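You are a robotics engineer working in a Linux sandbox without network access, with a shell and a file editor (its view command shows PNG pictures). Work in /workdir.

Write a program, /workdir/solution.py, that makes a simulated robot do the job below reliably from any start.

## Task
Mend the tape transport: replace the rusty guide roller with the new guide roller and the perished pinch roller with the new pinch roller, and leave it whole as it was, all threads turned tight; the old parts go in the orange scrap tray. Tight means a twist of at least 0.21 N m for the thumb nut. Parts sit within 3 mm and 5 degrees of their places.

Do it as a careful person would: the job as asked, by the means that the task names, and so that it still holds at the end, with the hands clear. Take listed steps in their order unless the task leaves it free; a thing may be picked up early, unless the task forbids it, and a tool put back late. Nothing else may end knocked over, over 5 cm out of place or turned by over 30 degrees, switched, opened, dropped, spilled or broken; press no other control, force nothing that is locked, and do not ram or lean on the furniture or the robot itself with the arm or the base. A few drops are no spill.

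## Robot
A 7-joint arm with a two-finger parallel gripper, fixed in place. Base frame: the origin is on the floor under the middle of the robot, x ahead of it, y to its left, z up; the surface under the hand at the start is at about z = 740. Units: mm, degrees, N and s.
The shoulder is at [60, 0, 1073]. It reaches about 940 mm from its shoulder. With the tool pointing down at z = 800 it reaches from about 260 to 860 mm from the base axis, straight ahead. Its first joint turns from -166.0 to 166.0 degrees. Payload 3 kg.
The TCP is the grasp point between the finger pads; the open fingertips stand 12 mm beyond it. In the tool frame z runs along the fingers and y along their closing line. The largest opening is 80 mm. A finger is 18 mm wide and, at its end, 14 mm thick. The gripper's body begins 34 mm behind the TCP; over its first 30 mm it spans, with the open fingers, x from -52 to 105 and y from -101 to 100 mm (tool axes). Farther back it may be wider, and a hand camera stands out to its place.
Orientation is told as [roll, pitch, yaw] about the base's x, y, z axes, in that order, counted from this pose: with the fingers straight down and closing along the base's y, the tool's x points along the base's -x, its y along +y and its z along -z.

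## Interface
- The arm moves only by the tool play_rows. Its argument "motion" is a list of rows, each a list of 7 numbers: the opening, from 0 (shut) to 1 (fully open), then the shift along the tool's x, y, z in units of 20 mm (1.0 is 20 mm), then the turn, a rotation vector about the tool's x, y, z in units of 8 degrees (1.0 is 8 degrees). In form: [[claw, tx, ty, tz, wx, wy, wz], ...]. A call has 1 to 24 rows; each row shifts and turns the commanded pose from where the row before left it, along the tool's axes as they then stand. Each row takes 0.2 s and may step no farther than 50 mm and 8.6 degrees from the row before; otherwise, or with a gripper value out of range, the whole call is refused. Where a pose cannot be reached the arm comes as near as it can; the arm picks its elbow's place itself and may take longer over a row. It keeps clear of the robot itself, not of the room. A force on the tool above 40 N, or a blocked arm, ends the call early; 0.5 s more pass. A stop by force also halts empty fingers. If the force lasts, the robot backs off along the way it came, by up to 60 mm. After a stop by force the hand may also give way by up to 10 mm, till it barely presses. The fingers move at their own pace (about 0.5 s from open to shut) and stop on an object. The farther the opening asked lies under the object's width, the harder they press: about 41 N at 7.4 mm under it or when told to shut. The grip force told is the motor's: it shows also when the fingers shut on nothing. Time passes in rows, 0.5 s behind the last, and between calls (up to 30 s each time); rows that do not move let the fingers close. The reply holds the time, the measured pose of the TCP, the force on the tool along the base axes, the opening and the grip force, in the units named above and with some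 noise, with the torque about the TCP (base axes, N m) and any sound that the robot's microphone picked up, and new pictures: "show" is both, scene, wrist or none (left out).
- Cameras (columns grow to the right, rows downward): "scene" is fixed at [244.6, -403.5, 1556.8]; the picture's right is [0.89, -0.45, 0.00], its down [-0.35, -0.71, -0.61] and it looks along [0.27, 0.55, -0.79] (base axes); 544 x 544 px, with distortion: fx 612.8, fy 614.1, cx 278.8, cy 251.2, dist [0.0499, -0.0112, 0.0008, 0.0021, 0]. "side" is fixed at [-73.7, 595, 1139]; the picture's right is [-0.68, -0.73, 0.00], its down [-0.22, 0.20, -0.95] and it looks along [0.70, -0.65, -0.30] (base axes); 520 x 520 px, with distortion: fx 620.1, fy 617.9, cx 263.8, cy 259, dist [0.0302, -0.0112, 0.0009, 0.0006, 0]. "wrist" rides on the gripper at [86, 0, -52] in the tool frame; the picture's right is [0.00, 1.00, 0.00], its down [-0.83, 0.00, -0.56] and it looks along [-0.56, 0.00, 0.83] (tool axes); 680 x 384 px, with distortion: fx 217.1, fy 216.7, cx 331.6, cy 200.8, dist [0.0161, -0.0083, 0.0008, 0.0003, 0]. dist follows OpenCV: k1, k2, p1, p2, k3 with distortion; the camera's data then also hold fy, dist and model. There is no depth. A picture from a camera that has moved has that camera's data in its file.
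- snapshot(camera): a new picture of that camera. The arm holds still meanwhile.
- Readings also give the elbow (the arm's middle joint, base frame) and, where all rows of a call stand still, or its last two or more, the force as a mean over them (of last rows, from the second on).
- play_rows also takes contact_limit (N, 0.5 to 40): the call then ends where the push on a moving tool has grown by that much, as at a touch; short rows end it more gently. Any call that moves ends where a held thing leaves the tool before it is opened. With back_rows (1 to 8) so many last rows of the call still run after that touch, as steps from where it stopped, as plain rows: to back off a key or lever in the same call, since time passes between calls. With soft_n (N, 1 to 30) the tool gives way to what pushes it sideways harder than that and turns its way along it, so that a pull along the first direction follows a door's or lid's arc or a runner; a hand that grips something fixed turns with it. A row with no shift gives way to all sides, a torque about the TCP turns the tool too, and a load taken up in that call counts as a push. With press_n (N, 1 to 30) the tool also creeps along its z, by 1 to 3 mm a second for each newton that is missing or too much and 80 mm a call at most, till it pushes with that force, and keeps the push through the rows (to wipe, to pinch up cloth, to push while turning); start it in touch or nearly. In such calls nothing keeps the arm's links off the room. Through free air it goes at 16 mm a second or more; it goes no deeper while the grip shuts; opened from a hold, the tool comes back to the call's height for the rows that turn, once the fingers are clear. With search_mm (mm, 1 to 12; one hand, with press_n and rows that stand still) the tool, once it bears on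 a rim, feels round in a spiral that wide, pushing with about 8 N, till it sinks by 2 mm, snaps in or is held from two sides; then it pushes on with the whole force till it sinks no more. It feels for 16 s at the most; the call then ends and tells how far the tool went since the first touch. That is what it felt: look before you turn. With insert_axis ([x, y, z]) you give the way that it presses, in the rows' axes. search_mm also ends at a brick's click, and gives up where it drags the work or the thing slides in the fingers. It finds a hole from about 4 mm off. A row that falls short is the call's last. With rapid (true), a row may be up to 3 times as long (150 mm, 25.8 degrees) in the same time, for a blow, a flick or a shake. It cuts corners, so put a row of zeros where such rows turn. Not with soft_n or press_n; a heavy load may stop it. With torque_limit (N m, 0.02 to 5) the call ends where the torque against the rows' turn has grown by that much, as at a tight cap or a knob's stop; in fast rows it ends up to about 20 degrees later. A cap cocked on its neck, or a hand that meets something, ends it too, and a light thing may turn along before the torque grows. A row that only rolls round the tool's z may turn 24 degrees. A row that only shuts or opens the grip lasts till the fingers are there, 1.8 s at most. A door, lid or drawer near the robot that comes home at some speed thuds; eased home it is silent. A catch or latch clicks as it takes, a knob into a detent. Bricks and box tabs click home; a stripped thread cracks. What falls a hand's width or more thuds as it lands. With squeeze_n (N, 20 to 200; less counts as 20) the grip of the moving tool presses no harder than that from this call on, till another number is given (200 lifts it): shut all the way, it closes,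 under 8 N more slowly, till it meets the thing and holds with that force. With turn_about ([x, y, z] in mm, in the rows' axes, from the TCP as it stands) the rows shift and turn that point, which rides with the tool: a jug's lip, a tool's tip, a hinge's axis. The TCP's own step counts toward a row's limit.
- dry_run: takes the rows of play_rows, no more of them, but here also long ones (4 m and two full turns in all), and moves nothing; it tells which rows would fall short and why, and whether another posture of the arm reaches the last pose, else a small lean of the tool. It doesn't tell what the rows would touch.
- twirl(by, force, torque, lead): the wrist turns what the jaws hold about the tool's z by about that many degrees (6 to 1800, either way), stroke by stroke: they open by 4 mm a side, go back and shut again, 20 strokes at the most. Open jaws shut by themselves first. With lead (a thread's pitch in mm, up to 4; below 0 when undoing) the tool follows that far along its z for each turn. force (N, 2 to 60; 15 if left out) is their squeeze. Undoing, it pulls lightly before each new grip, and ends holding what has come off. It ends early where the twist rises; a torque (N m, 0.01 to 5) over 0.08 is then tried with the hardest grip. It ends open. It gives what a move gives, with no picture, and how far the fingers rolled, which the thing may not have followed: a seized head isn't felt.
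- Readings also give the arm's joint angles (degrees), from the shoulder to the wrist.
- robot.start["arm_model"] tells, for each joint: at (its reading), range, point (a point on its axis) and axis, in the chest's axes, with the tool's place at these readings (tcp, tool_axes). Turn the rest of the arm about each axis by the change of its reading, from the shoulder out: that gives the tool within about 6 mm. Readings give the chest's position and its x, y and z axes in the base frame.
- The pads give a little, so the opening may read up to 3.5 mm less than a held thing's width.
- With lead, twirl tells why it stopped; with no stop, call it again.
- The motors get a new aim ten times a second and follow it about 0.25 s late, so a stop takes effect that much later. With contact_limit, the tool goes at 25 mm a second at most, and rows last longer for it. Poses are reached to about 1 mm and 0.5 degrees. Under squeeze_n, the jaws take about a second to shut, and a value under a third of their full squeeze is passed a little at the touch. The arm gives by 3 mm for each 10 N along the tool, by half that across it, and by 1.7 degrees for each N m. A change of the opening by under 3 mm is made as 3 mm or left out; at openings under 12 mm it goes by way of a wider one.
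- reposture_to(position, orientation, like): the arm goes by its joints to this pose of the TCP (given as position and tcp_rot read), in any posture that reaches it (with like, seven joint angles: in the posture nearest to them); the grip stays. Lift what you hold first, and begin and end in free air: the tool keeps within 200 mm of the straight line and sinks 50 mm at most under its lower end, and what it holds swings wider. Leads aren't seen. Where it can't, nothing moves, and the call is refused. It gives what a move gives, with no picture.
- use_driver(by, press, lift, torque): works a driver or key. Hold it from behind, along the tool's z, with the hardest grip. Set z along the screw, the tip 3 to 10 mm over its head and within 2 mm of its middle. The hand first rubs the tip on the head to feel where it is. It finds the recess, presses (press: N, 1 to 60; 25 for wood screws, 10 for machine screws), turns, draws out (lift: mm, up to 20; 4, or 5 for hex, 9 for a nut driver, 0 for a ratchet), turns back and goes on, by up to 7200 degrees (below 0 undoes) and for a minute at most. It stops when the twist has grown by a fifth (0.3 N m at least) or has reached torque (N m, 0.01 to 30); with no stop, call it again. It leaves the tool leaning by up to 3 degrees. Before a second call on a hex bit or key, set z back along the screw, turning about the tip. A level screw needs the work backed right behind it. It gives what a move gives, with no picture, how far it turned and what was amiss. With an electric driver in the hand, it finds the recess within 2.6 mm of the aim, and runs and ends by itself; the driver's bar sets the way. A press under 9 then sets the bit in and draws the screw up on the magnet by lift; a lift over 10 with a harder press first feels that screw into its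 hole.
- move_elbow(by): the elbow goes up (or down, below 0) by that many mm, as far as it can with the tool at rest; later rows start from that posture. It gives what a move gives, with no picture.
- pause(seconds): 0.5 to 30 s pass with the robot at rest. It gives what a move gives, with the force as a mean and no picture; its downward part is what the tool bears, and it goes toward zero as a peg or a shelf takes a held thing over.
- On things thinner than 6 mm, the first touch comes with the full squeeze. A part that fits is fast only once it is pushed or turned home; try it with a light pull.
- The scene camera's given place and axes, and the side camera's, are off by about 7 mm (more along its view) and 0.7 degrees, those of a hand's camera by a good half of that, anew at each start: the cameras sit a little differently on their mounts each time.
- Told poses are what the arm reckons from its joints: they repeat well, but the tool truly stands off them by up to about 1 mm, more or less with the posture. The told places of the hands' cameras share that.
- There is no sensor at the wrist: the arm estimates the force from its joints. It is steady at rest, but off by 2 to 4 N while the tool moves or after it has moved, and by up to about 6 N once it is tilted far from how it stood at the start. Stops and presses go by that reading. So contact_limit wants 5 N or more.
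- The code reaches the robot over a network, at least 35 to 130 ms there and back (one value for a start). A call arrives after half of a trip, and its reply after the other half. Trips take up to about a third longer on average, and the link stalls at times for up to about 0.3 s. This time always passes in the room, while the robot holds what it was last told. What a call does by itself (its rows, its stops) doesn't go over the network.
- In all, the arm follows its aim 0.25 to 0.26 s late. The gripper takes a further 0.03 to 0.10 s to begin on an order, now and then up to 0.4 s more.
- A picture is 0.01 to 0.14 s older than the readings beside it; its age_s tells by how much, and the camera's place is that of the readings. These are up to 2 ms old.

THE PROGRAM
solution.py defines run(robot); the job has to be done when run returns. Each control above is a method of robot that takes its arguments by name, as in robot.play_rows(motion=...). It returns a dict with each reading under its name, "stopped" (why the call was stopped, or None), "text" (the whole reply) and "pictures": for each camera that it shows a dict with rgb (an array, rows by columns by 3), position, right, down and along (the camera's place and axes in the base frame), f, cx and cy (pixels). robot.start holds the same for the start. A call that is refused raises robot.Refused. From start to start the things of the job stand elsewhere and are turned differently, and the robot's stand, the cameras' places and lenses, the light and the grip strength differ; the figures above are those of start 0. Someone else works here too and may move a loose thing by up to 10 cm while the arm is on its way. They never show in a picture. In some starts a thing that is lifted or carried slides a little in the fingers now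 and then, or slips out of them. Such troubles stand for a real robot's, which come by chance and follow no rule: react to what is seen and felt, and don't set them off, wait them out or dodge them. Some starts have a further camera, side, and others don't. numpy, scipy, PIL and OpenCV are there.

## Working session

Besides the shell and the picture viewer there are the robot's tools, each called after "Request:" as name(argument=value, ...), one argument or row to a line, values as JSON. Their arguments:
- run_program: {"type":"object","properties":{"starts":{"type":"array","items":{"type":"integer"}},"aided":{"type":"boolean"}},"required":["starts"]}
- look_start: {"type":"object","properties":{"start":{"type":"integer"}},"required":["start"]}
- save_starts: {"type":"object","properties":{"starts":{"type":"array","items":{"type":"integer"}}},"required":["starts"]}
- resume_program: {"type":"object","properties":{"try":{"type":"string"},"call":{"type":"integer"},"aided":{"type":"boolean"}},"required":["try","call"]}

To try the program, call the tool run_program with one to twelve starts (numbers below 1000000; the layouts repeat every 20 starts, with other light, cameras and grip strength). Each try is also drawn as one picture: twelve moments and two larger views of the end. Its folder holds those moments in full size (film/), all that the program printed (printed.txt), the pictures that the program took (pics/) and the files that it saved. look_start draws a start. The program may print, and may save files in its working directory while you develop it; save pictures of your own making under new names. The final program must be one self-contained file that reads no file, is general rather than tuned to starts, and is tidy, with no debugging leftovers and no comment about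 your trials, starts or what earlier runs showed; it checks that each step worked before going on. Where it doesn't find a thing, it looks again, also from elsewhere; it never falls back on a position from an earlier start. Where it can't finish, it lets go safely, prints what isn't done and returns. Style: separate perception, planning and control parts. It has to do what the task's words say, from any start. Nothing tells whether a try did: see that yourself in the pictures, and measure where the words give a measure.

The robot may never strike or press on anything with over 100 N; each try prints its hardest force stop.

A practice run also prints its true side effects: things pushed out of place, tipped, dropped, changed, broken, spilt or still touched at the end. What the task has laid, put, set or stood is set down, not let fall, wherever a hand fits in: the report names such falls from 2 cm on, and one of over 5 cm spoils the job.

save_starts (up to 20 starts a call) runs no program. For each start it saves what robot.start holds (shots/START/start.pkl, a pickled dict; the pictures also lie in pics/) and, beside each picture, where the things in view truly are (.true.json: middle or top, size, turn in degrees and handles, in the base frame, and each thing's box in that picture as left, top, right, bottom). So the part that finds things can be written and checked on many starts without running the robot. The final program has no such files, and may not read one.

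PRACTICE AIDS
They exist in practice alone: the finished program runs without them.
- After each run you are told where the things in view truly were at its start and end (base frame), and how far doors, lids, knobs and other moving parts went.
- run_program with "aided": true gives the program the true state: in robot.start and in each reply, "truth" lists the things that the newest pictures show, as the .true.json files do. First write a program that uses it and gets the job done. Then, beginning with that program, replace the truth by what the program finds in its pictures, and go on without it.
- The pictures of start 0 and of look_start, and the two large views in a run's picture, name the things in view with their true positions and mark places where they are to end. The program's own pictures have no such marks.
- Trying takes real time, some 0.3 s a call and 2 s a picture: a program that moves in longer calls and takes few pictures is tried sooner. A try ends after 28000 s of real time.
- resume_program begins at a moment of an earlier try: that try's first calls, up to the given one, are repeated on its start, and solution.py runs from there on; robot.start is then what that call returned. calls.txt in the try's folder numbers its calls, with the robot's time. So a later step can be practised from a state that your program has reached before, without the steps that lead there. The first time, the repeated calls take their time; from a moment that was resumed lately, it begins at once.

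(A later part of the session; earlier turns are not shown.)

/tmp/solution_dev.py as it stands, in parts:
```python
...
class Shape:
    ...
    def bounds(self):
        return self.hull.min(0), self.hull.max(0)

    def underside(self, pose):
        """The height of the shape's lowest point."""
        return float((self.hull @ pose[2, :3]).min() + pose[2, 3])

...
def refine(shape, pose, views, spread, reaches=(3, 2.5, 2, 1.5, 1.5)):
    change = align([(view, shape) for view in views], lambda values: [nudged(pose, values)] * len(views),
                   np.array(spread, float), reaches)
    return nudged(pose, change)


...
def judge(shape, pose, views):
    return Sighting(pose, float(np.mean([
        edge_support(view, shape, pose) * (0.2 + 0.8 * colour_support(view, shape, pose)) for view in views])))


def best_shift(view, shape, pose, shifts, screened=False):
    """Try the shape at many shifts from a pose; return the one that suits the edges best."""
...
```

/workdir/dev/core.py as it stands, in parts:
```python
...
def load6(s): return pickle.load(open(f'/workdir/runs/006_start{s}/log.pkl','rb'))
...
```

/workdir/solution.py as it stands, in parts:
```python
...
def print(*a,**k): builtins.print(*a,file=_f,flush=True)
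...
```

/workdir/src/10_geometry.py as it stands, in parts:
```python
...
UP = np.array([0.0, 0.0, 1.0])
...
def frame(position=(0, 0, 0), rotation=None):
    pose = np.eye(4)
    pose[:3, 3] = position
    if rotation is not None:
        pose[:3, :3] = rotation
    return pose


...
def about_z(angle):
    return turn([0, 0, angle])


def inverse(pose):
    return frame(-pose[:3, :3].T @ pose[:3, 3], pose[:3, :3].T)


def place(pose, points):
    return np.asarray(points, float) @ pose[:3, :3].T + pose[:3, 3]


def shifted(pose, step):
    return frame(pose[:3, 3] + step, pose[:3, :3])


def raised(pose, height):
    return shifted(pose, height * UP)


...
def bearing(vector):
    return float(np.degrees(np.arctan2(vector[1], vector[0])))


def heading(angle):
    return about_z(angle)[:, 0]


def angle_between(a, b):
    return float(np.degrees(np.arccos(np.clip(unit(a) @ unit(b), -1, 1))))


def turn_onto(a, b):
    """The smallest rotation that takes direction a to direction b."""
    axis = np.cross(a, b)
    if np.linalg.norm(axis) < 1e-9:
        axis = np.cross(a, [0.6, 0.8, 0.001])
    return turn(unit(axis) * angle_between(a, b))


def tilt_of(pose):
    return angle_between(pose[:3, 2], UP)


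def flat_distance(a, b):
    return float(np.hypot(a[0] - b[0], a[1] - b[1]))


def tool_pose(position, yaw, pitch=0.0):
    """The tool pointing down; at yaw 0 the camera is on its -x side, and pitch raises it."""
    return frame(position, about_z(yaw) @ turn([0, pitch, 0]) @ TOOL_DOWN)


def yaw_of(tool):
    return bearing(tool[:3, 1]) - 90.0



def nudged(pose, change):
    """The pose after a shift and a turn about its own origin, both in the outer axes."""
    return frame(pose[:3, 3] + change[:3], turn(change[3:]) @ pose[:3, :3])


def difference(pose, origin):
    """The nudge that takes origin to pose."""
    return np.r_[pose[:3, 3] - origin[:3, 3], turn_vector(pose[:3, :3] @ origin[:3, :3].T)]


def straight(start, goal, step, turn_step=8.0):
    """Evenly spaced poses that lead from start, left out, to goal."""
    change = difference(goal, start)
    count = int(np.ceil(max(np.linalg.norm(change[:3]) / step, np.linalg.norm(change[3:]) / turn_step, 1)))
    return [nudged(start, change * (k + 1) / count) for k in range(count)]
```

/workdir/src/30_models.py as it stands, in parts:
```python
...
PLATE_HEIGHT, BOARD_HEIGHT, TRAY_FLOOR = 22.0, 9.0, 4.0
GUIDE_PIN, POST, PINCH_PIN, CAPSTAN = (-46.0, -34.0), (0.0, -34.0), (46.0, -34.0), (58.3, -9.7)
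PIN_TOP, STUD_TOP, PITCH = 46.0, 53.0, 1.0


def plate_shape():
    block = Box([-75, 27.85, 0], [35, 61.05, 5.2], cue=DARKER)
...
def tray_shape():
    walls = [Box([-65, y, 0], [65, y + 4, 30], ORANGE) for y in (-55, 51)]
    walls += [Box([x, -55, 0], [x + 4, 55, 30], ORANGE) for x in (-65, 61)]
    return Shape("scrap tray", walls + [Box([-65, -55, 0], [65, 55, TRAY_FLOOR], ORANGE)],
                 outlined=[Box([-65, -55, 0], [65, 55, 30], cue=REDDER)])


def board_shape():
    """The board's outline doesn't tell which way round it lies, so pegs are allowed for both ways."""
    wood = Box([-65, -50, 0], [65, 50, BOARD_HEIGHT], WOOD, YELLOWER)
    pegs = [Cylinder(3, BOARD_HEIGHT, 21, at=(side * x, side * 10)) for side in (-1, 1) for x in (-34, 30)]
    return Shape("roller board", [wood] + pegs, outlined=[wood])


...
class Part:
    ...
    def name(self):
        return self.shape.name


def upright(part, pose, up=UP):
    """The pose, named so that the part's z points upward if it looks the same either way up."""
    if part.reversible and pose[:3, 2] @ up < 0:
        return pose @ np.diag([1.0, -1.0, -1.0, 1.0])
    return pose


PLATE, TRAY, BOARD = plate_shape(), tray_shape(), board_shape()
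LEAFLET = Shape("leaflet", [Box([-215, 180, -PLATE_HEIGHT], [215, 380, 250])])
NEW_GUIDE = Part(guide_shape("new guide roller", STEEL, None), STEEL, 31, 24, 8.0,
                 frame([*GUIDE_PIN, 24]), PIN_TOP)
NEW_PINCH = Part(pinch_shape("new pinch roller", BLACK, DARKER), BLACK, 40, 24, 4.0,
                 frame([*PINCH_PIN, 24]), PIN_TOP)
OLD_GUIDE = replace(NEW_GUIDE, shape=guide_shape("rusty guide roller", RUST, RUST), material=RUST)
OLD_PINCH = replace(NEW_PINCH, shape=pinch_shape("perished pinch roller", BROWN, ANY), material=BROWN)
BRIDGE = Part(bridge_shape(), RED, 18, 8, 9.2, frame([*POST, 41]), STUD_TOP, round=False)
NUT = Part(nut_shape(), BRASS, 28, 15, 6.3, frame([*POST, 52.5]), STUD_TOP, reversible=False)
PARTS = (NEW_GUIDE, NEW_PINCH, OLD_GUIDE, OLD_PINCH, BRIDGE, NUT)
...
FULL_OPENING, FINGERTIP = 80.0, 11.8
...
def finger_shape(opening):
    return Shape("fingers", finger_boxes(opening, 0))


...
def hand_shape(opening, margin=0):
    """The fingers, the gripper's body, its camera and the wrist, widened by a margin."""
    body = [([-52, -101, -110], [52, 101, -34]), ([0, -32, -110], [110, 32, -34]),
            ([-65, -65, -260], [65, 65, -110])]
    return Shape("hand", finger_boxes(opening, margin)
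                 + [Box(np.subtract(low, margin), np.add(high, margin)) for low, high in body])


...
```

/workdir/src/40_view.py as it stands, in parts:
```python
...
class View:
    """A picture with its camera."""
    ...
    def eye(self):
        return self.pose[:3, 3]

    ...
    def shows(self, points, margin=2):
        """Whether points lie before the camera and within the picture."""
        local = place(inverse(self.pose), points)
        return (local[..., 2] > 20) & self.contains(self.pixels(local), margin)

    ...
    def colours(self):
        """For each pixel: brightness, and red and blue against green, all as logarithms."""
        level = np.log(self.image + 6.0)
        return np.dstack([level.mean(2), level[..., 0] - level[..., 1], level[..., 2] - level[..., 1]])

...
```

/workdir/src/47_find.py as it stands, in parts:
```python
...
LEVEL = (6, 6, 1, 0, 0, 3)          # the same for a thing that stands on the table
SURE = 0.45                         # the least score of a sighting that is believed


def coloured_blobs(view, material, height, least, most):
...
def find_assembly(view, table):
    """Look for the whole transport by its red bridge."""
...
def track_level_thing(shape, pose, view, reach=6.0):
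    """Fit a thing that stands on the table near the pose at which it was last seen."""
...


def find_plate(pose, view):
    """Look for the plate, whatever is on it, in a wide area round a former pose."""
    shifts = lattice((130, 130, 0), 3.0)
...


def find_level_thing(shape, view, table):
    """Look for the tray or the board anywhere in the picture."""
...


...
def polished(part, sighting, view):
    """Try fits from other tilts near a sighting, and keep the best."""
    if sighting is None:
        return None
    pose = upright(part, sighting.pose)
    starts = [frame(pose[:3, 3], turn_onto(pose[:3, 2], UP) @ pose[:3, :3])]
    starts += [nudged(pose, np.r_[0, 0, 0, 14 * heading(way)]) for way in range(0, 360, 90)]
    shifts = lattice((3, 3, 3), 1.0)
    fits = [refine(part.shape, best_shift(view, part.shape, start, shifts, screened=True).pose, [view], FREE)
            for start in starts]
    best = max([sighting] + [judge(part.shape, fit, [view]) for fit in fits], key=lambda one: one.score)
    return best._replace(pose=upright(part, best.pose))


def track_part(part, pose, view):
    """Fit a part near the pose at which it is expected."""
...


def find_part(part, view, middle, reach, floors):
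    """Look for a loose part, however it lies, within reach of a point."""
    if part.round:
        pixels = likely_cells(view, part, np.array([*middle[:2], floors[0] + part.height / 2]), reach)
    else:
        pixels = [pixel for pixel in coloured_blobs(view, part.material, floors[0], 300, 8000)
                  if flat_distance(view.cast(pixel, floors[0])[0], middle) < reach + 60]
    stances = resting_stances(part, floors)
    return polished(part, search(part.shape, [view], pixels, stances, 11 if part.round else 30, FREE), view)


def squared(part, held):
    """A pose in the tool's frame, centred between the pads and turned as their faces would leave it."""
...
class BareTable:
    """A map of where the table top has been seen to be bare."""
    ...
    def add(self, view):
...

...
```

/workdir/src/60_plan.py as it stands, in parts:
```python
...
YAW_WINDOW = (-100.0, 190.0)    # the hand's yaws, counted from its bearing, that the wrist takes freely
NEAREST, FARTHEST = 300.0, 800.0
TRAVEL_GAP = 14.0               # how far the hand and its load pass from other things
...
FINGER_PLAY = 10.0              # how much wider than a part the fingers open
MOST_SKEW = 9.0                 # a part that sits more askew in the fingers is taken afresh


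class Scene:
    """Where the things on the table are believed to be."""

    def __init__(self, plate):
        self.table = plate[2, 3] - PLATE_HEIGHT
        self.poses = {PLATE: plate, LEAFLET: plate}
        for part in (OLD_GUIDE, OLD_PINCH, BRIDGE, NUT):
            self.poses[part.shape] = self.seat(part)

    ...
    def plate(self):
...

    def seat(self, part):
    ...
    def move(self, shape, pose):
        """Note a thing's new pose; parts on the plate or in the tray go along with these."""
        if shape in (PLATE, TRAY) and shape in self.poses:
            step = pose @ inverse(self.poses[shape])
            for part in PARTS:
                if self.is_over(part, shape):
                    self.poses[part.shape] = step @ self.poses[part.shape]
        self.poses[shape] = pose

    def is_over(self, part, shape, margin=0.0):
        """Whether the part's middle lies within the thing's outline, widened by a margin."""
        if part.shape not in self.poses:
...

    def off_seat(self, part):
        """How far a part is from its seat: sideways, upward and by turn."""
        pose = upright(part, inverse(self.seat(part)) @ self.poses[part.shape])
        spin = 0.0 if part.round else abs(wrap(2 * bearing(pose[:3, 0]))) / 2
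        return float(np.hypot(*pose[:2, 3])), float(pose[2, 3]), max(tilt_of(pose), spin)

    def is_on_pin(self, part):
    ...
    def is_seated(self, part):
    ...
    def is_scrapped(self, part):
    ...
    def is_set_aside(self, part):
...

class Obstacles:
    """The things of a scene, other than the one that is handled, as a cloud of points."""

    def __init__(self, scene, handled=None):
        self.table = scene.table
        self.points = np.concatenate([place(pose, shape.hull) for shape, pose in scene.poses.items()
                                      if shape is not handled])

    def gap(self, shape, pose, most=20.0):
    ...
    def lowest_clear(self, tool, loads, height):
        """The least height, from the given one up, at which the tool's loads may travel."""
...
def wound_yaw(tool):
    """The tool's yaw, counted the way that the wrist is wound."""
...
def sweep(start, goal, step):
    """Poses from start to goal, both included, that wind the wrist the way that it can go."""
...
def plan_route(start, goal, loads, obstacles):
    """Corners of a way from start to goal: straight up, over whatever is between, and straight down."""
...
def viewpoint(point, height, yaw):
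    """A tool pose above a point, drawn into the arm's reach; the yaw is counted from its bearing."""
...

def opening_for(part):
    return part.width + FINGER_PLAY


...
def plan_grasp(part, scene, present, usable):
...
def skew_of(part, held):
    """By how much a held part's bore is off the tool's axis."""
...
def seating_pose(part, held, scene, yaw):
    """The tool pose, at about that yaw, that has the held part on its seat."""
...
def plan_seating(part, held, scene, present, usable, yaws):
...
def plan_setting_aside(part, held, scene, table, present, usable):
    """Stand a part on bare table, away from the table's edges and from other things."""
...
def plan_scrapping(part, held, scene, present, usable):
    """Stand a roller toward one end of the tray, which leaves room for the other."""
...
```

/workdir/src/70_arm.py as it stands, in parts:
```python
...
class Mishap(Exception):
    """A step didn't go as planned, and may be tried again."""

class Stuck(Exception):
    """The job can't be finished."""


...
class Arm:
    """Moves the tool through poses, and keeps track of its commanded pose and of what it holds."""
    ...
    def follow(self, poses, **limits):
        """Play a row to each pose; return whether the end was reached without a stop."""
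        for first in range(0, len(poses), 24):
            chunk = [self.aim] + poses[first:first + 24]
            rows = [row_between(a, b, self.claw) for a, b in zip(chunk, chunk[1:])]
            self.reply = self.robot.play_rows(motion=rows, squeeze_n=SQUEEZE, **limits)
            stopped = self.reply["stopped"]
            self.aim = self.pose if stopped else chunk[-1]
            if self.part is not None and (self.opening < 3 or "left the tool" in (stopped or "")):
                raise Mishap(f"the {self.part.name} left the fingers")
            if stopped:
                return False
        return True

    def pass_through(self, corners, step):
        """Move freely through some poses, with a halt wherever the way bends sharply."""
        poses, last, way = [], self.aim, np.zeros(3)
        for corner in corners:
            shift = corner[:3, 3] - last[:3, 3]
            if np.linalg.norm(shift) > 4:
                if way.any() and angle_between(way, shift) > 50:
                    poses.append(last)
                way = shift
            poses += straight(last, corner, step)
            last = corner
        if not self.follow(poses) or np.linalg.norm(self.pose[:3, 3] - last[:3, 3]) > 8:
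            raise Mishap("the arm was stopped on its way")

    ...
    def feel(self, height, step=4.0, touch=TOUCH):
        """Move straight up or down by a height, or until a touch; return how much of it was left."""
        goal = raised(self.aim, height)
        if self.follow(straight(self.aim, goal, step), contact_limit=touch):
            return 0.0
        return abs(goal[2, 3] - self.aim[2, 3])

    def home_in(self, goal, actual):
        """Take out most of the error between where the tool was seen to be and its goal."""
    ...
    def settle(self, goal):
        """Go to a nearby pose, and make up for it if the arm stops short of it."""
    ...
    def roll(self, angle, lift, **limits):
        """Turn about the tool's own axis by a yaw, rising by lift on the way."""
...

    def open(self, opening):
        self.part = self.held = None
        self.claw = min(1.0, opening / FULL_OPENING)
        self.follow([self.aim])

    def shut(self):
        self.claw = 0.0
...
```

```bash
cd /workdir && python - <<'E'
import re
p='src/47_find.py'; s=open(p).read()
s=s.replace('''def find_part(part, view, middle, reach, floors):''','''def track_on_pin(part, seat, view):
    """Fit a part on its pin, at whatever height."""
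    rises = np.arange(-1.0, part.pin_top - part.seat[2, 3] + part.height / 2, 0.5)
    guess = best_shift(view, part.shape, seat, np.outer(rises, UP), screened=True)
    spread = (0.7, 0.7, 3, 0.5, 0.5, 1)
    return max((judge(part.shape, refine(part.shape, start, [view], spread), [view]) for start in (seat, guess.pose)),
               key=lambda one: one.score)


def rested(part, sighting, view, floors):
    """The sighting laid flat on one of some floors, if the picture allows that."""
    pose = sighting.pose
    top = max((side * pose[:3, k] for k in ((2,) if part.round else (1, 2)) for side in (-1, 1)),
              key=lambda axis: axis[2])
    level = frame(pose[:3, 3], turn_onto(top, UP) @ pose[:3, :3])
    gap = min((floor - part.shape.underside(level) for floor in floors), key=abs)
    if angle_between(top, UP) > 14 or abs(gap) > 7:
        return sighting
    sight = pose[:3, 3] - view.eye
    flat = refine(part.shape, shifted(level, sight * gap / sight[2]), [view], (3, 3, 0.1, 0, 0, 3))
    flat = judge(part.shape, flat, [view])
    return flat if flat.score > 0.88 * sighting.score else sighting


def find_part(part, view, middle, reach, floors):''')
open(p,'w').write(s)

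p='src/60_plan.py'; s=open(p).read()
a=s.index('class Scene:'); b=s.index('class Obstacles:')
scene=s[a:b]; s=s[:a]+s[b:]
s=s.replace('NEAREST, FARTHEST = 300.0, 800.0','NEAREST, FARTHEST = 330.0, 800.0')
open(p,'w').write(s)
scene=scene.replace('''    def off_seat(self, part):''','''    def floors(self, point, reach):
        """The heights of the level faces within reach of a point."""
        heights = {PLATE: PLATE_HEIGHT, BOARD: BOARD_HEIGHT, TRAY: TRAY_FLOOR}
        return [self.table] + [self.table + heights[shape] for shape in self.supports_near(point, reach)]

    def supports_near(self, point, reach):
        return [shape for shape in SUPPORTS if shape in self.poses
                and (np.abs(place(inverse(self.poses[shape]), point)[:2]) < shape.bounds[1][:2] + reach).all()]

    def off_seat(self, part):''')
scene=scene.replace('''        self.poses[shape] = pose

''','''        self.poses[shape] = pose
        self.poses[LEAFLET] = self.poses.get(LEAFLET, pose)

''') if False else scene
open('src/50_scene.py','w').write('\n\n'+scene.rstrip()+'\n')

p='src/30_models.py'; s=open(p).read()
s=s.replace('''PLATE, TRAY, BOARD = plate_shape(), tray_shape(), board_shape()''','''SUPPORTS = PLATE, TRAY, BOARD = plate_shape(), tray_shape(), board_shape()''')
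open(p,'w').write(s)
E
cat > src/55_eyes.py <<'E'


class Eyes:
    """Takes pictures with the hand's camera, and brings the scene up to date with the newest one."""

    def __init__(self, robot, arm):
        self.robot, self.arm = robot, arm
        self.scene = self.correction = self.newest = None

    def take(self, camera, correction=None):
        return View(self.robot.snapshot(camera=camera)["pictures"][camera], correction)

    def look(self):
        self.newest = self.take("wrist", self.correction)

    @property
    def view(self):
        """The newest picture, with everything that is known to hide parts of it."""
        view, arm = self.newest, self.arm
        view.in_front = [(shape, pose, -0.5 if shape in SUPPORTS else 1.5) for shape, pose in self.scene.poses.items()]
        view.in_front.append((finger_shape(arm.opening), view.tool, 1.5))
        if arm.part is not None:
            view.in_front.append((arm.part.shape, view.tool @ arm.held, 1.5))
        return view

    def believe(self, shape, sighting, least):
        """Note where a thing is, if it was seen clearly enough."""
        if sighting is None or sighting.score < least:
            return False
        self.scene.move(shape, sighting.pose)
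        return True

    def check_support(self, shape):
        """Find the plate, the tray or the board; return whether the picture shows it."""
        scene, view, least = self.scene, self.view, FAINT if shape is BOARD else SURE
        if shape in scene.poses and self.believe(shape, track_level_thing(shape, scene.poses[shape], view), least):
            return True
        view.in_front = [(other, *rest) for other, *rest in view.in_front
                         if not any(other is part.shape and scene.is_over(part, shape) for part in PARTS)]
        found = find_plate(scene.plate, view) if shape is PLATE else find_level_thing(shape, view, scene.table)
        return self.believe(shape, found, least)

    def check_part(self, part):
        """Find a part where it is believed to be; return whether the picture shows it there."""
        scene, view = self.scene, self.view
        if scene.is_on_pin(part):
            return self.believe(part.shape, track_on_pin(part, scene.seat(part), view), FAINT)
        sighting = track_part(part, scene.poses[part.shape], view)
        return self.believe(part.shape, rested(part, sighting, view, scene.floors(sighting.pose[:3, 3], 15)), SURE)

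    def search(self, part, middle, reach, least=SURE):
        """Find a part anywhere within reach of a point."""
        return self.believe(part.shape, find_part(part, self.view, middle, reach, self.scene.floors(middle, reach)), least)

    def check_around(self, point, handled):
        """Make sure of the things that the hand comes near to at a point."""
        for shape in self.scene.supports_near(point, 45):
            self.check_support(shape)
        for part in PARTS:
            pose = self.scene.poses.get(part.shape)
            if part is handled or pose is None or self.scene.is_on_pin(part):
                continue
            if flat_distance(pose[:3, 3], point) < 75 and self.view.shows(pose[:3, 3], 25) and not self.check_part(part):
                self.search(part, pose[:3, 3], 110)

    def check_held(self):
        """Measure how the part sits in the fingers; return whether the picture shows that."""
        sighting = find_held(self.arm.part, self.view, self.arm.held)
        if sighting.score >= FAINT:
            self.arm.held = sighting.pose
        return sighting.score >= FAINT
E
python - <<'E'
p='/workdir/src/47_find.py'; s=open(p).read()
s=s.replace('''SURE = 0.45                         # the least score of a sighting that is believed
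''','''SURE = 0.45                         # the least score of a sighting that is believed
FAINT = 0.3                         # the same where something else speaks for it, too
''')
open(p,'w').write(s)
p='/workdir/src/70_arm.py'; s=open(p).read()
s=s.replace('''            stopped = self.reply["stopped"]
            self.aim = self.pose if stopped else chunk[-1]
            if self.part is not None and (self.opening < 3 or "left the tool" in (stopped or "")):
                raise Mishap(f"the {self.part.name} left the fingers")
            if stopped:
                return False
        return True
''','''            reason = self.reply["stopped"] or ""
            stopped = reason or np.linalg.norm(self.pose[:3, 3] - chunk[-1][:3, 3]) > 8
            self.aim = self.pose if stopped else chunk[-1]
            if self.part is not None and (self.opening < 3 or "left the tool" in reason):
                raise Dropped(f"the {self.part.name} left the fingers")
            if stopped:
                return False
        return True
''')
s=s.replace('''        if not self.follow(poses) or np.linalg.norm(self.pose[:3, 3] - last[:3, 3]) > 8:''','''        if not self.follow(poses):''')
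s=s.replace('''class Stuck(Exception):''','''class Dropped(Mishap):
    """The part that was held is no longer in the fingers."""


class Stuck(Exception):''')
s=s.replace('''        """Move straight up or down by a height, or until a touch; return how much of it was left."""
        goal = raised(self.aim, height)
        if self.follow(straight(self.aim, goal, step), contact_limit=touch):
            return 0.0
        return abs(goal[2, 3] - self.aim[2, 3])
''','''        """Move straight up or down by a height, or until a touch; return whether nothing was touched."""
        return self.follow(straight(self.aim, raised(self.aim, height), step), contact_limit=touch)
''')
s=s.replace('''    def open(self, opening):
        self.part = self.held = None
        self.claw = min(1.0, opening / FULL_OPENING)
        self.follow([self.aim])
''','''    def open(self, opening):
        self.part = self.held = None
        self.claw = min(1.0, opening / FULL_OPENING)
        if abs(self.opening - opening) > 2:
            self.follow([self.aim])
''')
open(p,'w').write(s)
E
cat > src/80_job.py <<'E'


class Worker:
    """The skills that the job is made of: looking, taking, setting down and fitting."""
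    HOVER = 60.0

    def __init__(self, robot):
        self.arm = Arm(robot)
        self.eyes = Eyes(robot, self.arm)
        self.table = None
        self.lost = {}      # where parts that are missing from the scene were last known to be

    @property
    def scene(self):
        return self.eyes.scene

    # Moving

    def loads(self):
        arm = self.arm
        return [(hand_shape(round(arm.opening)), np.eye(4))] + ([(arm.part.shape, arm.held)] if arm.part else [])

    def travel(self, goal):
        route = plan_route(self.arm.aim, goal, self.loads(), Obstacles(self.scene))
        self.arm.pass_through(route, 25.0 if self.arm.part else 40.0)
        self.arm.settle(goal)

    def clear_above(self, tool, least):
        """The pose above a tool pose, by at least some height, that can be travelled to."""
        return raised(tool, Obstacles(self.scene).lowest_clear(tool, self.loads(), tool[2, 3] + least) - tool[2, 3])

    def lower_to(self, goal, beyond=0.0):
        """Feel down to a pose, or a little beyond it; return how far above it the tool stopped."""
        above = self.clear_above(goal, 10.0)
        self.travel(above)
        self.arm.feel(goal[2, 3] - above[2, 3] - beyond)
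        return self.arm.pose[2, 3] - goal[2, 3]

    def withdraw(self):
        """Feel straight up until the hand and its load are clear."""
        height = self.clear_above(self.arm.aim, 0.0)[2, 3] - self.arm.aim[2, 3]
        return height < 1 or self.arm.feel(height, step=5.0)

    def look_from(self, tool):
        self.travel(self.clear_above(tool, 0.0))
        self.eyes.look()

    # Looking

    def survey(self, plate):
        """Look at the transport from all round, which also tells how the hand's camera sits."""
        self.eyes.scene = Scene(plate)
        self.arm.open(FULL_OPENING)
        self.look_from(viewpoint(plate[:3, 3], 200, 0))
        sighting = find_assembly(self.eyes.view, TABLE)
        if sighting is None or sighting.score < FAINT:
            return False
        self.eyes.scene = Scene(level(sighting.pose))
        views = [self.eyes.view]
        for yaw in (-70, 10, 90, 165):
            self.look_from(viewpoint(place(self.scene.plate, [0, -27, 0]), 104, yaw))
            views.append(self.eyes.view)
        for view in views:
            view.in_front = [(finger_shape(self.arm.opening), view.tool, 5.0)]
        correction, sighting = calibrate(views, self.scene.plate, self.arm.opening)
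        if sighting.score < SURE:
            return False
        self.eyes.scene, self.eyes.correction = Scene(sighting.pose), correction
        return True

    def find_transport(self):
        robot = self.arm.robot
        views = [View(picture) for picture in robot.start["pictures"].values()]
        for lookout in sweep_poses(self.arm.aim):
            sightings = [sighting for sighting in (find_assembly(view, TABLE) for view in views) if sighting]
            best = max(sightings, key=lambda one: one.score, default=None)
            if best and best.score >= FAINT and self.survey(level(best.pose)):
                return
            self.arm.pass_through([raised(self.arm.aim, lookout[2, 3] - self.arm.aim[2, 3])]
                                  + sweep(raised(self.arm.aim, lookout[2, 3] - self.arm.aim[2, 3]), lookout, 40.0), 40.0)
            views = [self.eyes.take(camera) for camera in robot.start["pictures"]]
        raise Stuck("the tape transport wasn't found")

    def take_stock(self):
        """Map the bare table, and find the tray, the board and the new rollers."""
        self.look_from(viewpoint(place(self.scene.plate, [0, -90, 0]), 180, 130))
        self.table = BareTable(self.scene.plate, self.eyes.view)
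        self.table.add(self.eyes.view)
        self.look_from(viewpoint(self.scene.plate[:3, 3], 200, 0))
        self.table.add(self.eyes.view)
        if not self.eyes.check_support(TRAY):
            self.look_for_support(TRAY)
        if not self.eyes.check_support(BOARD):
            self.look_for_support(BOARD)
        board = self.scene.poses[BOARD][:3, 3]
        self.look_from(viewpoint(board, 150, 0))
        self.eyes.check_support(BOARD)
        self.table.add(self.eyes.view)
        for part in (NEW_PINCH, NEW_GUIDE):
            if not self.eyes.search(part, board, 150):
                self.lost[part] = board

    def look_for_support(self, shape):
        for _, tool in search_poses(self.scene.poses.get(shape, self.scene.plate)[:3, 3], self.scene):
            self.look_from(raised(tool, 40))
            if self.eyes.check_support(shape):
                return
        raise Stuck(f"the {shape.name} wasn't found")

    def look_for(self, part):
        """Search for a part from several places, and make sure of it from close by."""
        for middle, tool in search_poses(self.lost[part], self.scene):
            self.look_from(tool)
            self.eyes.check_around(middle, part)
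            for _ in range(2):
                if not self.eyes.search(part, middle, 160, FAINT):
                    break
                if self.inspect(part):
                    return
        raise Stuck(f"the {part.name} wasn't found")

    def lose(self, part):
        self.lost.setdefault(part, self.scene.poses.pop(part.shape)[:3, 3])

    def recheck(self, part):
        """Bring a part and what is round it up to date with the newest picture."""
        if self.scene.is_on_pin(part) and not self.eyes.check_support(PLATE):
            self.look_for_support(PLATE)
            raise Mishap("the plate wasn't seen from close by")
        self.eyes.check_around(self.scene.poses[part.shape][:3, 3], part)
        if not self.eyes.check_part(part):
            return False
        self.lost.pop(part, None)
        return True

    def inspect(self, part):
        """Look at a part from close by, from a second side if need be; return whether it is there."""
        self.arm.open(FULL_OPENING)
        for yaw in looking_yaws(self.arm.aim):
            self.look_from(viewpoint(self.scene.poses[part.shape][:3, 3], self.HOVER + 5, yaw))
            if self.recheck(part):
                return True
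        self.lose(part)
        return False

    # Taking

    def aim_at(self, part):
        """Hover over a part until a picture bears out the plan for taking it."""
        self.arm.open(FULL_OPENING)
        before = None
        for _ in range(5):
            grasp = plan_grasp(part, self.scene, self.arm.aim, self.arm.reaches)
            if grasp is None:
                self.inspect(part)
                raise Mishap(f"the hand doesn't fit round the {part.name}")
            if before is not None and flat_distance(grasp[:3, 3], before[:3, 3]) < 10:
                return grasp
            self.look_from(raised(grasp, self.HOVER))
            if not (self.recheck(part) or self.inspect(part)):
                raise Mishap(f"the {part.name} isn't where it was")
            before = self.arm.aim
        raise Mishap(f"the {part.name} isn't seen in the same place twice")

    def grip(self, part):
        self.arm.shut()
        if not 5 < self.arm.opening < part.width + 2:
            raise Mishap(f"the fingers missed the {part.name}")
        self.arm.part, self.arm.held = part, squared(part, inverse(self.arm.pose) @ self.scene.poses.pop(part.shape))

    def release(self):
        part = self.arm.part
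        self.scene.move(part.shape, upright(part, self.arm.pose @ self.arm.held))
        self.arm.open(opening_for(part))

    def pick_up(self, part):
        grasp = self.aim_at(part)
        self.arm.open(opening_for(part))
        if self.lower_to(grasp) > 2.5:
            raise Mishap(f"the fingers met something on the way to the {part.name}")
        if part is NUT and self.scene.is_on_pin(NUT):
            self.unscrew()
        else:
            self.grip(part)
        bottom = self.arm.aim[2, 3]
        if not self.withdraw():
            self.arm.feel(bottom - self.arm.aim[2, 3])
            self.release()
            raise Mishap(f"the {part.name} didn't come free")
        self.eyes.look()
        self.eyes.check_held()

    # Setting down

    def set_down(self, part, plan):
        """Stand the held part where a plan says, having looked at the place."""
        before = None
        for _ in range(4):
            tool = plan()
            if tool is None:
                raise Mishap(f"there is no room for the {part.name}")
            if before is not None and flat_distance(tool[:3, 3], before[:3, 3]) < 20:
                break
            self.look_from(raised(tool, 35))
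            self.eyes.check_held()
            self.eyes.check_around((tool @ self.arm.held)[:3, 3], part)
            before = tool
        if self.lower_to(tool, beyond=1.5) > 8:
            raise Mishap(f"something is in the way of the {part.name}")
        self.release()
        self.withdraw()

    def set_aside(self, part):
        arm = self.arm
        self.set_down(part, lambda: plan_setting_aside(part, arm.held, self.scene, self.table, arm.aim, arm.reaches))

    def scrap(self, part):
        arm = self.arm
        self.set_down(part, lambda: plan_scrapping(part, arm.held, self.scene, arm.aim, arm.reaches))

    # Fitting

    def line_up(self, part, height):
        """Bring the held part to a height over its seat, as the pictures show both."""
        arm = self.arm
        for _ in range(4):
            self.eyes.look()
            if not (self.eyes.check_held() and self.eyes.check_support(PLATE)):
                raise Mishap(f"the {part.name} and its pin weren't seen together")
            goal = raised(seating_pose(part, arm.held, self.scene, yaw_of(arm.aim)), height)
            error = difference(self.eyes.view.tool, goal)
            if np.linalg.norm(error[:2]) < 0.7 and abs(error[2]) < 3 and np.linalg.norm(error[3:]) < 0.7:
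                return
            if np.linalg.norm(error[:2]) > 6:
                self.travel(goal)
            else:
                arm.home_in(goal, self.eyes.view.tool)

    def rise_over_seat(self, part):
        return (self.arm.pose @ self.arm.held)[2, 3] - self.scene.seat(part)[2, 3]

    def fit(self, part):
        """Slide the held part down its pin; screw it down if it is the nut."""
        arm = self.arm
        if skew_of(part, arm.held) > MOST_SKEW:
            return self.set_aside(part)
        yaws = [bearing(self.scene.plate[:3, 3]) + STROKE_START + STROKE] if part is NUT else range(0, 360, 10)
        tool = plan_seating(part, arm.held, self.scene, arm.aim, arm.reaches, yaws)
        if tool is None:
            return self.set_aside(part)
        pin = part.pin_top - part.seat[2, 3] + part.height / 2
        rest = NUT_RISE if part is NUT else 0.0
        self.travel(self.clear_above(tool, pin + 6))
        self.line_up(part, pin + 6)
        arm.feel(rest - self.rise_over_seat(part) - (6.0 if part is NUT else 1.5), step=3.0)
        if self.rise_over_seat(part) > rest + 2.5:
            raise Mishap(f"the {part.name} didn't slide down its pin")
        if part is NUT:
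            self.screw_down()
        else:
            self.release()
        self.withdraw()

    # The thumb nut

    def wind_to(self, yaw):
        """Turn the open hand round the nut to a yaw, counted from its bearing."""
        angle = bearing(self.arm.aim[:3, 3]) + yaw - wound_yaw(self.arm.aim)
        if abs(angle) > 3 and not self.arm.roll(angle, 0.0):
            raise Mishap("the hand was stopped while turning round the nut")

    def unscrew(self):
        """Undo the nut stroke by stroke; end holding it."""
        rise = self.scene.off_seat(NUT)[1]
        strokes = int(np.ceil(max(NUT_RISE + 1.2 - max(rise - 1.0, 0), 1.0) / STROKE_LEAD))
        for stroke in range(strokes):
            if stroke:
                self.release()
            self.wind_to(STROKE_START)
            self.grip(NUT)
            if not self.arm.roll(STROKE, STROKE_LEAD):
                self.release()
                raise Mishap("the nut didn't turn")

    def screw_down(self):
        """Run the held nut down its thread until it bears, then tighten it."""
        for stroke in range(int((NUT_RISE + 3) / STROKE_LEAD)):
            if stroke:
                self.wind_to(STROKE_START + STROKE)
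                self.grip(NUT)
            free = self.arm.roll(-STROKE, -STROKE_LEAD, torque_limit=0.3)
            self.release()
            if not free and self.tighten():
                return
        raise Mishap("the nut doesn't draw tight")

    def tighten(self):
        """Turn the nut on in small steps; return whether the twist rose to tight."""
        self.wind_to(STROKE_START + STROKE / 2)
        self.grip(NUT)
        twists = []
        for _ in range(16):
            self.arm.follow([self.arm.aim @ frame(rotation=about_z(5.0))] * 2)
            twists.append(self.arm.twist)
            if len(twists) >= 3 and np.mean(twists[-3:]) >= 0.35:
                break
        self.release()
        self.tight = np.mean(twists[-3:]) >= 0.28
        return self.tight

    # Whole steps

    def recover(self, mishap):
        """Get the hand clear after a mishap, and forget the place of a part that was dropped."""
        arm = self.arm
        if isinstance(mishap, Dropped):
            self.lost[arm.part] = (arm.pose @ arm.held)[:3, 3]
            arm.open(opening_for(arm.part))
        elif arm.part is None and arm.opening < 25:
            arm.open(25.0)
        self.withdraw()

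    def bring(self, part, deliver, arrived):
        """Deliver a part, as often as it takes, until a picture shows that it has arrived."""
        mishap = None
        for _ in range(ATTEMPTS):
            try:
                if mishap:
                    self.recover(mishap)
                mishap = None
                if self.arm.part is None:
                    if part in self.lost:
                        self.look_for(part)
                    if arrived(part):
                        if self.inspect(part) and arrived(part):
                            return
                        continue
                    self.pick_up(part)
                deliver(part)
            except Mishap as error:
                print(f"Trying again: {error}.")
                mishap = error
        raise Stuck(f"the {part.name} couldn't be brought to its place")


def run(robot):
    worker = Worker(robot)
    worker.tight = False
    steps = [
        ("take off the thumb nut", NUT, worker.set_aside, lambda part: worker.scene.is_set_aside(part)),
        ("take off the bridge", BRIDGE, worker.set_aside, lambda part: worker.scene.is_set_aside(part)),
        ("scrap the rusty guide roller", OLD_GUIDE, worker.scrap, lambda part: worker.scene.is_scrapped(part)),
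        ("fit the new guide roller", NEW_GUIDE, worker.fit, lambda part: worker.scene.is_seated(part)),
        ("scrap the perished pinch roller", OLD_PINCH, worker.scrap, lambda part: worker.scene.is_scrapped(part)),
        ("fit the new pinch roller", NEW_PINCH, worker.fit, lambda part: worker.scene.is_seated(part)),
        ("put the bridge back", BRIDGE, worker.fit, lambda part: worker.scene.is_seated(part)),
        ("tighten the thumb nut", NUT, worker.fit, lambda part: worker.scene.is_seated(part) and worker.tight),
    ]
    try:
        worker.find_transport()
        worker.take_stock()
        while steps:
            worker.bring(*steps[0][1:])
            print("Done:", steps.pop(0)[0])
        worker.look_from(viewpoint(worker.scene.plate[:3, 3], 200, 0))
    except (Stuck, Mishap) as error:
        print(f"Stopped: {error}. Not done: {', '.join(step[0] for step in steps)}.")
E
python - <<'E'
p='/workdir/src/60_plan.py'; s=open(p).read()
s=s.replace('''MOST_SKEW = 9.0                 # a part that sits more askew in the fingers is taken afresh
''','''MOST_SKEW = 9.0                 # a part that sits more askew in the fingers is taken afresh
STROKE_START, STROKE = -80.0, 240.0     # the yaw from which the nut is undone, and by how much at a time
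STROKE_LEAD = PITCH * STROKE / 360
ATTEMPTS = 10
''')
s=s.replace('''def opening_for(part):''','''def looking_yaws(present):
    """The hand's present yaw, counted from its bearing, and one that looks from another side."""
    yaw = float(np.clip(wound_yaw(present) - bearing(present[:3, 3]), *YAW_WINDOW))
    return yaw, yaw + (90 if yaw < np.mean(YAW_WINDOW) else -90)


def sweep_poses(start):
    """High poses from which the whole table can be searched."""
    height = max(start[2, 3], TABLE + 330)
    return [tool_pose(450 * heading(way) + height * UP, way) for way in (bearing(start[:3, 3]), 0, 45, 80, -45, -80)]


def search_poses(point, scene):
    """(middle, tool pose) pairs for a search that starts over a point and widens to the whole workplace."""
    point = np.array([*point[:2], scene.table])
    around = [place(scene.plate, [x, y, -PLATE_HEIGHT]) for x in (-330, -110, 110, 330) for y in (-120, 70)]
    around.sort(key=lambda middle: flat_distance(middle, point))
    stops = [(point, 0), (point, 120)] + [(middle, 0) for middle in around] + [(middle, 120) for middle in around]
    return [(middle, viewpoint(middle, 150, yaw)) for middle, yaw in stops]


def opening_for(part):''')
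open(p,'w').write(s)
p='/workdir/src/30_models.py'; s=open(p).read()
s=s.replace('''PIN_TOP, STUD_TOP, PITCH = 46.0, 53.0, 1.0
''','''PIN_TOP, STUD_TOP, PITCH = 46.0, 53.0, 1.0
NUT_RISE = 5.5      # how far above its seat the nut leaves its thread
TABLE = 740.0
''')
open(p,'w').write(s)
p='/workdir/src/10_geometry.py'; s=open(p).read()
s=s.replace('''def flat_distance(a, b):''','''def level(pose):
    """The pose turned upright."""
    return frame(pose[:3, 3], turn_onto(pose[:3, 2], UP) @ pose[:3, :3])


def flat_distance(a, b):''').replace("\n\n\n\ndef nudged","\n\n\ndef nudged")
open(p,'w').write(s)
p='/workdir/src/47_find.py'; s=open(p).read()
s=s.replace("starts = [frame(pose[:3, 3], turn_onto(pose[:3, 2], UP) @ pose[:3, :3])]","starts = [level(pose)]")
s=s.replace('''    level = frame(pose[:3, 3], turn_onto(top, UP) @ pose[:3, :3])
    gap = min((floor - part.shape.underside(level) for floor in floors), key=abs)''','''    flat = frame(pose[:3, 3], turn_onto(top, UP) @ pose[:3, :3])
    gap = min((floor - part.shape.underside(flat) for floor in floors), key=abs)''').replace("shifted(level, sight * gap","shifted(flat, sight * gap")
s=s.replace('''        level = np.log''','''        logs = np.log''')
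open(p,'w').write(s)
p='/workdir/src/40_view.py'; s=open(p).read()
s=s.replace('''        level = np.log(self.image + 6.0)
        return np.dstack([level.mean(2), level[..., 0] - level[..., 1], level[..., 2] - level[..., 1]])''','''        logs = np.log(self.image + 6.0)
        return np.dstack([logs.mean(2), logs[..., 0] - logs[..., 1], logs[..., 2] - logs[..., 1]])''')
open(p,'w').write(s)
E
cat > dev/shim.py <<'E'


# ---------------- dev shim ----------------
import pickle as _pk, time as _time, traceback as _tb
_LOG = open("log.txt", "w"); _VIEWS = []; _STATE = {"truth": {}, "calls": 0, "t": 0.0}
_NAMES = {"new guide roller": "guide roller", "new pinch roller": "pinch roller", "plate": "tape transport plate", "scrap tray": "orange scrap tray"}
np.set_printoptions(precision=1, suppress=True, linewidth=220)
def _log(*a):
    print(f"[{_STATE['calls']:3d} {_STATE['t']:5.0f}s cpu{_time.process_time():4.0f}]", *a, file=_LOG, flush=True)
class _Spy:
    def __init__(self, robot):
        self._r, self.start, self.Refused = robot, robot.start, robot.Refused
    def __getattr__(self, name):
        def call(**kw):
            r = getattr(self._r, name)(**kw)
            _STATE["calls"] += 1; _STATE["t"] = r.get("time_s", _STATE["t"])
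            if name == "snapshot":
                _STATE["truth"] = {t["name"]: t for t in r.get("truth", [])}
                _STATE["pic"] = r["pictures"][kw["camera"]]
            elif name == "dry_run":
                _log("   dry", r["text"][:100].replace("\n", " "))
            else:
                extra = {k: v for k, v in r.items() if k not in ("time_s", "position", "tcp_rot", "ft_force", "torque", "grip_width", "grip_force", "stopped", "text", "pictures", "joint angles", "elbow", "chest position", "chest axes", "truth", "joints allow a turn about the tool's z of", "stops so far")}
                _log("   ", name[:4], len(kw.get("motion", [])), *[k[:4] for k in kw if k not in ("motion", "squeeze_n")], np.array(r["position"]), np.array(r["tcp_rot"]), "F", np.array(r["ft_force"]), "Tz", r["torque"][2], "w", r["grip_width"], "STOP " + r["stopped"][:70] if r["stopped"] else "", str(extra)[:200] if extra else "")
            return r
        return call
def _err(name, pose):
    t = _STATE["truth"].get(_NAMES.get(name, name))
    if not t: return ""
    d = pose[:3, 3] - np.array(t.get("centre", t.get("top")))
    return f"err {d} true tilt {t.get('tilt')} yaw {t['yaw']}"
def _wrap(cls, name, before=None, after=None):
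    f = getattr(cls, name)
    def g(self, *a, **k):
        if before: before(self, *a)
        r = f(self, *a, **k)
        if after: after(self, r, *a)
        return r
    setattr(cls, name, g)
def _nm(a): return [x.name for x in a if hasattr(x, "name")]
for _n in ("survey", "take_stock", "look_for_support", "look_for", "inspect", "aim_at", "pick_up", "set_down", "fit", "line_up", "unscrew", "screw_down", "tighten", "bring"):
    _wrap(Worker, _n, before=lambda self, *a, _n=_n: _log("==", _n, *_nm(a)))
_wrap(Worker, "recover", before=lambda self, m: _log("== RECOVER", m))
_wrap(Eyes, "believe", after=lambda self, r, shape, s, least: _log("  see", shape.name, "-" if s is None else f"{s.score:.2f} {s.pose[:3,3]} tilt {tilt_of(s.pose):.0f} yaw {bearing(s.pose[:3,0]):.1f} {_err(shape.name, s.pose)}", "" if r else "REJECTED"))
def _looked(self, r):
    _VIEWS.append(dict(call=_STATE["calls"], pic={k: v for k, v in _STATE["pic"].items() if k != "rgb"}, correction=self.correction, poses={s.name: p for s, p in self.scene.poses.items()}, part=self.arm.part and self.arm.part.name, held=self.arm.held, opening=self.arm.opening, truth=_STATE["truth"]))
    _log("  look", len(_VIEWS) - 1)
_wrap(Eyes, "look", after=_looked)
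_find_held = find_held
def find_held(part, view, expected):
    s = _find_held(part, view, expected)
    _log("  held", part.name, f"{s.score:.2f}", s.pose[:3, 3], f"skew {skew_of(part, s.pose):.1f}", "moved", difference(s.pose, expected), _err(part.name, view.tool @ s.pose))
    return s
_calibrate = calibrate
def calibrate(*a):
    c, s = _calibrate(*a); _log("  cal", f"{s.score:.2f}", difference(c, np.eye(4)), s.pose[:3, 3], _err("plate", s.pose)); return c, s
_run = run
def run(robot):
    try: _run(_Spy(robot))
    except Exception: _log(_tb.format_exc()); print(_tb.format_exc()[-900:])
    finally:
        _pk.dump(_VIEWS, open("views.pkl", "wb")); print("calls", _STATE["calls"], "time", _STATE["t"], "cpu", round(_time.process_time()))
E
cat > dev/build.sh <<'E'
#!/bin/bash
cd /workdir; cat src/*.py > solution.py
for f in "$@"; do cat dev/$f.py >> solution.py; done
python -m pyflakes solution.py 2>/dev/null | grep -v redefinition; python -m py_compile solution.py && wc -l solution.py
E
chmod +x dev/build.sh; dev/build.sh shim; cd dev; python - <<'E'
from core import *
L=load6(3); C,P=pickle.load(open('cal6.pkl','rb'))[3]
sc=Scene(P); present=viewpoint(P[:3,3],200,0)
for part in (NUT,BRIDGE,OLD_GUIDE,OLD_PINCH):
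    t=time.time(); g=plan_grasp(part,sc,present,lambda t:True); print(part.name,g[:3,3],yaw_of(g),tilt_of(g),time.time()-t)
    t=time.time(); r=plan_route(present,raised(g,60),[(hand_shape(80),np.eye(4))],Obstacles(sc)); print(len(r),time.time()-t)
    held=inverse(g)@sc.poses.pop(part.shape)
    v=View(L[0]['pic'],C); tb=BareTable(P,v); tb.add(v)
    t=time.time(); s=plan_setting_aside(part,held,sc,tb,g,lambda t:True); print(' aside',s is not None and (place(inverse(P),s[:3,3]),yaw_of(s),tilt_of(s)),time.time()-t)
    sc.poses[part.shape]=s@held
E
```

```text
1942 solution.py
thumb nut [450.23 -49.29 820.51] -10.0 180.0 0.030568599700927734
7 0.004805326461791992
 aside (array([-195. ,  105. ,   -8.2]), 0.14543835003398442, 180.0) 2.4659085273742676
roller bridge [450.23 -49.29 811.91] -89.85456164996603 180.0 0.013491392135620117
8 0.003384828567504883
 aside (array([-285. ,  120. ,   -8.8]), -74.85456164996603, 180.0) 1.3534424304962158
rusty guide roller [450.11  -3.29 793.71] -40.00000000000002 180.0 0.04553532600402832
9 0.003045797348022461
 aside (array([270., 120.,  -2.]), 30.14543835003397, 180.0) 3.2151613235473633
perished pinch roller [450.35 -95.29 790.71] -40.00000000000002 180.0 0.09193706512451172
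9 0.003470182418823242
 aside (array([315., 120.,  -5.]), -74.85456164996603, 180.0) 2.2094357013702393
```

Request:
run_program(
  starts=[0],
  aided=true,
)

```text
start 0: the program ran to its end; ended at 284 s after 125 calls; force stops 0; side effects: none; picture: runs/014_start0/film.png
truly, at the start (base frame, mm): guide roller middle [509.0, 327.0, 761.0], turned 131.0 degrees; pinch roller middle [535.0, 250.0, 761.0], turned -90.0 degrees; roller bridge middle [501.0, 50.0, 803.0], turned -90.0 degrees; thumb nut middle [501.0, 50.0, 814.0], turned -90.0 degrees; rusty guide roller middle [501.0, 96.0, 786.0], turned -90.0 degrees; perished pinch roller middle [501.0, 4.0, 786.0], turned -90.0 degrees; orange scrap tray top [528.0, -192.0, 744.0], turned -87.0 degrees; roller board middle [525.0, 280.0, 750.0], turned -90.0 degrees; tape transport plate middle [535.0, 50.0, 777.0], turned -90.0 degrees
truly, at the end (base frame, mm): guide roller middle [509.0, 327.0, 761.0], turned 131.0 degrees; pinch roller middle [535.0, 250.0, 761.0], turned -90.0 degrees; roller bridge middle [501.0, 50.0, 803.0], turned -90.0 degrees; thumb nut middle [501.0, 50.0, 814.0], turned -90.0 degrees; rusty guide roller middle [501.0, 96.0, 786.0], turned -90.0 degrees; perished pinch roller middle [501.0, 4.0, 786.0], turned -90.0 degrees; orange scrap tray top [528.0, -192.0, 744.0], turned -87.0 degrees
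Stopped: the tape transport wasn't found. Not done: take off the thumb nut, take off the bridge, scrap the rusty guide roller, fit the new guide roller, scrap the perished pinch roller, fit the new pinch roller, put the bridge back, tighten the thumb nut.
calls 125 time 283.4 cpu 105
```

```bash
cd /workdir && head -30 runs/014_start0/log.txt | cut -c1-220; grep cal runs/014_start0/log.txt
```

```text
[  0     0s cpu  11] == survey
[  1    15s cpu  12]     play 17 [532.1  63.7 972.9] [0.2 0.1 6.6] F [-1.5 -2.8  3.7] Tz -0.01 w 80.1  
[  2    16s cpu  12]     play 1 [532.   64.  972.9] [0.2 0.1 6.6] F [-1.6 -2.9  3.7] Tz -0.01 w 80.1  {'mean force': [-1.62, -2.85, 3.74]}
[  3    16s cpu  12]   look 0
[  4    26s cpu  19]     play 14 [503.5  44.6 870.9] [ -0.2   0.  -65. ] F [ 0.2 -0.6  0.8] Tz -0.02 w 80.1  
[  5    27s cpu  19]     play 1 [503.5  44.6 870.8] [ -0.2   0.  -65. ] F [ 0.3 -0.7  0.7] Tz -0.01 w 80.1  {'mean force': [0.23, -0.63, 0.86]}
[  6    27s cpu  19]   look 1
[  7    31s cpu  19]     play 14 [503.4  44.9 871.1] [-0.1  0.1 15. ] F [-1.1 -1.8  1.4] Tz 0.05 w 80.1  
[  8    31s cpu  19]     play 1 [503.4  44.9 871. ] [-0.1  0.1 14.9] F [-1.1 -1.7  1.3] Tz 0.05 w 80.1  {'mean force': [-1.14, -1.73, 1.37]}
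[  9    31s cpu  19]   look 2
[ 10    35s cpu  19]     play 14 [503.4  45.1 871. ] [ 0.1  0.2 95.3] F [-2.  -0.8 -0.3] Tz -0.05 w 80.1  
[ 11    36s cpu  19]     play 1 [503.3  45.1 871.3] [ 0.1  0.2 95.2] F [-2.  -0.7 -0.4] Tz -0.06 w 80.1  {'mean force': [-1.97, -0.79, -0.31]}
[ 12    36s cpu  19]     play 1 [502.9  43.9 870.1] [ 0.1  0.2 95.2] F [-0.6 -0.5  0.8] Tz -0.06 w 80.1  
[ 13    37s cpu  19]     play 1 [503.3  44.9 870.2] [-0.2 -0.2 95.2] F [ 0.1 -3.6  0.8] Tz 0.08 w 80.1  
[ 14    37s cpu  19]   look 3
[ 15    40s cpu  19]     play 12 [503.3  45.4 870.2] [ -0.2  -0.1 169.9] F [-3.4 -1.7 -1.2] Tz -0.12 w 80.1  
[ 16    41s cpu  19]     play 1 [503.3  45.4 870.2] [ -0.2  -0.1 169.8] F [-3.5 -1.9 -1.1] Tz -0.11 w 80.1  {'mean force': [-3.42, -1.74, -1.17]}
[ 17    41s cpu  19]   look 4
[ 17    41s cpu  21]   cal 0.28 [ 3.2  2.3  3.6 -0.5  0.1  0.3] [535.9  49.7 765.7] err [  0.9  -0.3 -11.3] true tilt 0 yaw -90.0
[ 18    49s cpu  21]     play 24 [ 370.3  254.5 1070.1] [-0.1 -0.1 43.6] F [-2.2 -2.8 -0.1] Tz -0.02 w 80.1  
[ 19    50s cpu  21]     play 1 [ 362.8  266.1 1070. ] [ 0.  -0.1 36.1] F [-0.5 -3.   0.3] Tz 0.01 w 80.1  
[ 22    50s cpu  31] == survey
[ 23    63s cpu  31]     play 17 [533.1  64.  970.6] [ 0.3 -0.3  6.8] F [-0.2 -0.8 -0.5] Tz -0.07 w 80.1  
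[ 24    64s cpu  31]     play 1 [532.7  64.3 970.6] [ 0.3 -0.4  6.9] F [ 0.3 -0.5 -0.8] Tz -0.03 w 80.1  {'mean force': [0.23, -0.47, -0.71]}
[ 25    64s cpu  31]   look 5
[ 26    73s cpu  37]     play 14 [503.6  46.3 869.8] [  0.1   0.1 -64.9] F [ 0.2 -2.6 -0.1] Tz -0.1 w 80.1  
[ 27    74s cpu  37]     play 1 [503.7  46.2 870. ] [  0.1   0.1 -64.9] F [ 0.1 -2.5  0. ] Tz -0.1 w 80.1  {'mean force': [0.15, -2.56, -0.13]}
[ 28    74s cpu  37]   look 6
[ 29    77s cpu  37]     play 14 [503.9  46.1 869.8] [ 0.1 -0.2 15.1] F [-1.3 -3.5  0.5] Tz 0.15 w 80.1  
[ 30    78s cpu  37]     play 1 [503.9  46.1 869.8] [ 0.1 -0.2 15. ] F [-1.4 -3.4  0.5] Tz 0.16 w 80.1  {'mean force': [-1.37, -3.43, 0.52]}
[ 17    41s cpu  21]   cal 0.28 [ 3.2  2.3  3.6 -0.5  0.1  0.3] [535.9  49.7 765.7] err [  0.9  -0.3 -11.3] true tilt 0 yaw -90.0
[ 38    87s cpu  39]   cal 0.28 [ 2.6  2.2  3.7 -0.5  0.3 -0. ] [535.9  50.3 765.8] err [  0.9   0.3 -11.2] true tilt 0 yaw -90.0
[ 58   131s cpu  57]   cal 0.19 [ 3.   2.9  3.1 -0.5  0.2  0.1] [536.5  50.5 767.2] err [ 1.5  0.5 -9.8] true tilt 0 yaw -90.0
[ 79   178s cpu  75]   cal 0.27 [ 3.1  2.2  3.7 -0.6  0.1  0.2] [536.3  50.7 766.5] err [  1.3   0.7 -10.5] true tilt 0 yaw -90.0
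[ 99   225s cpu  91]   cal 0.29 [ 2.2  2.2  3.6 -0.5  0.4 -0.1] [535.7  50.6 765.7] err [  0.7   0.6 -11.3] true tilt 0 yaw -90.0
[120   271s cpu 105]   cal 0.22 [ 2.9  3.2  2.  -0.5  0.2  0.1] [535.7  50.4 767.7] err [ 0.7  0.4 -9.3] true tilt 0 yaw -90.0
```

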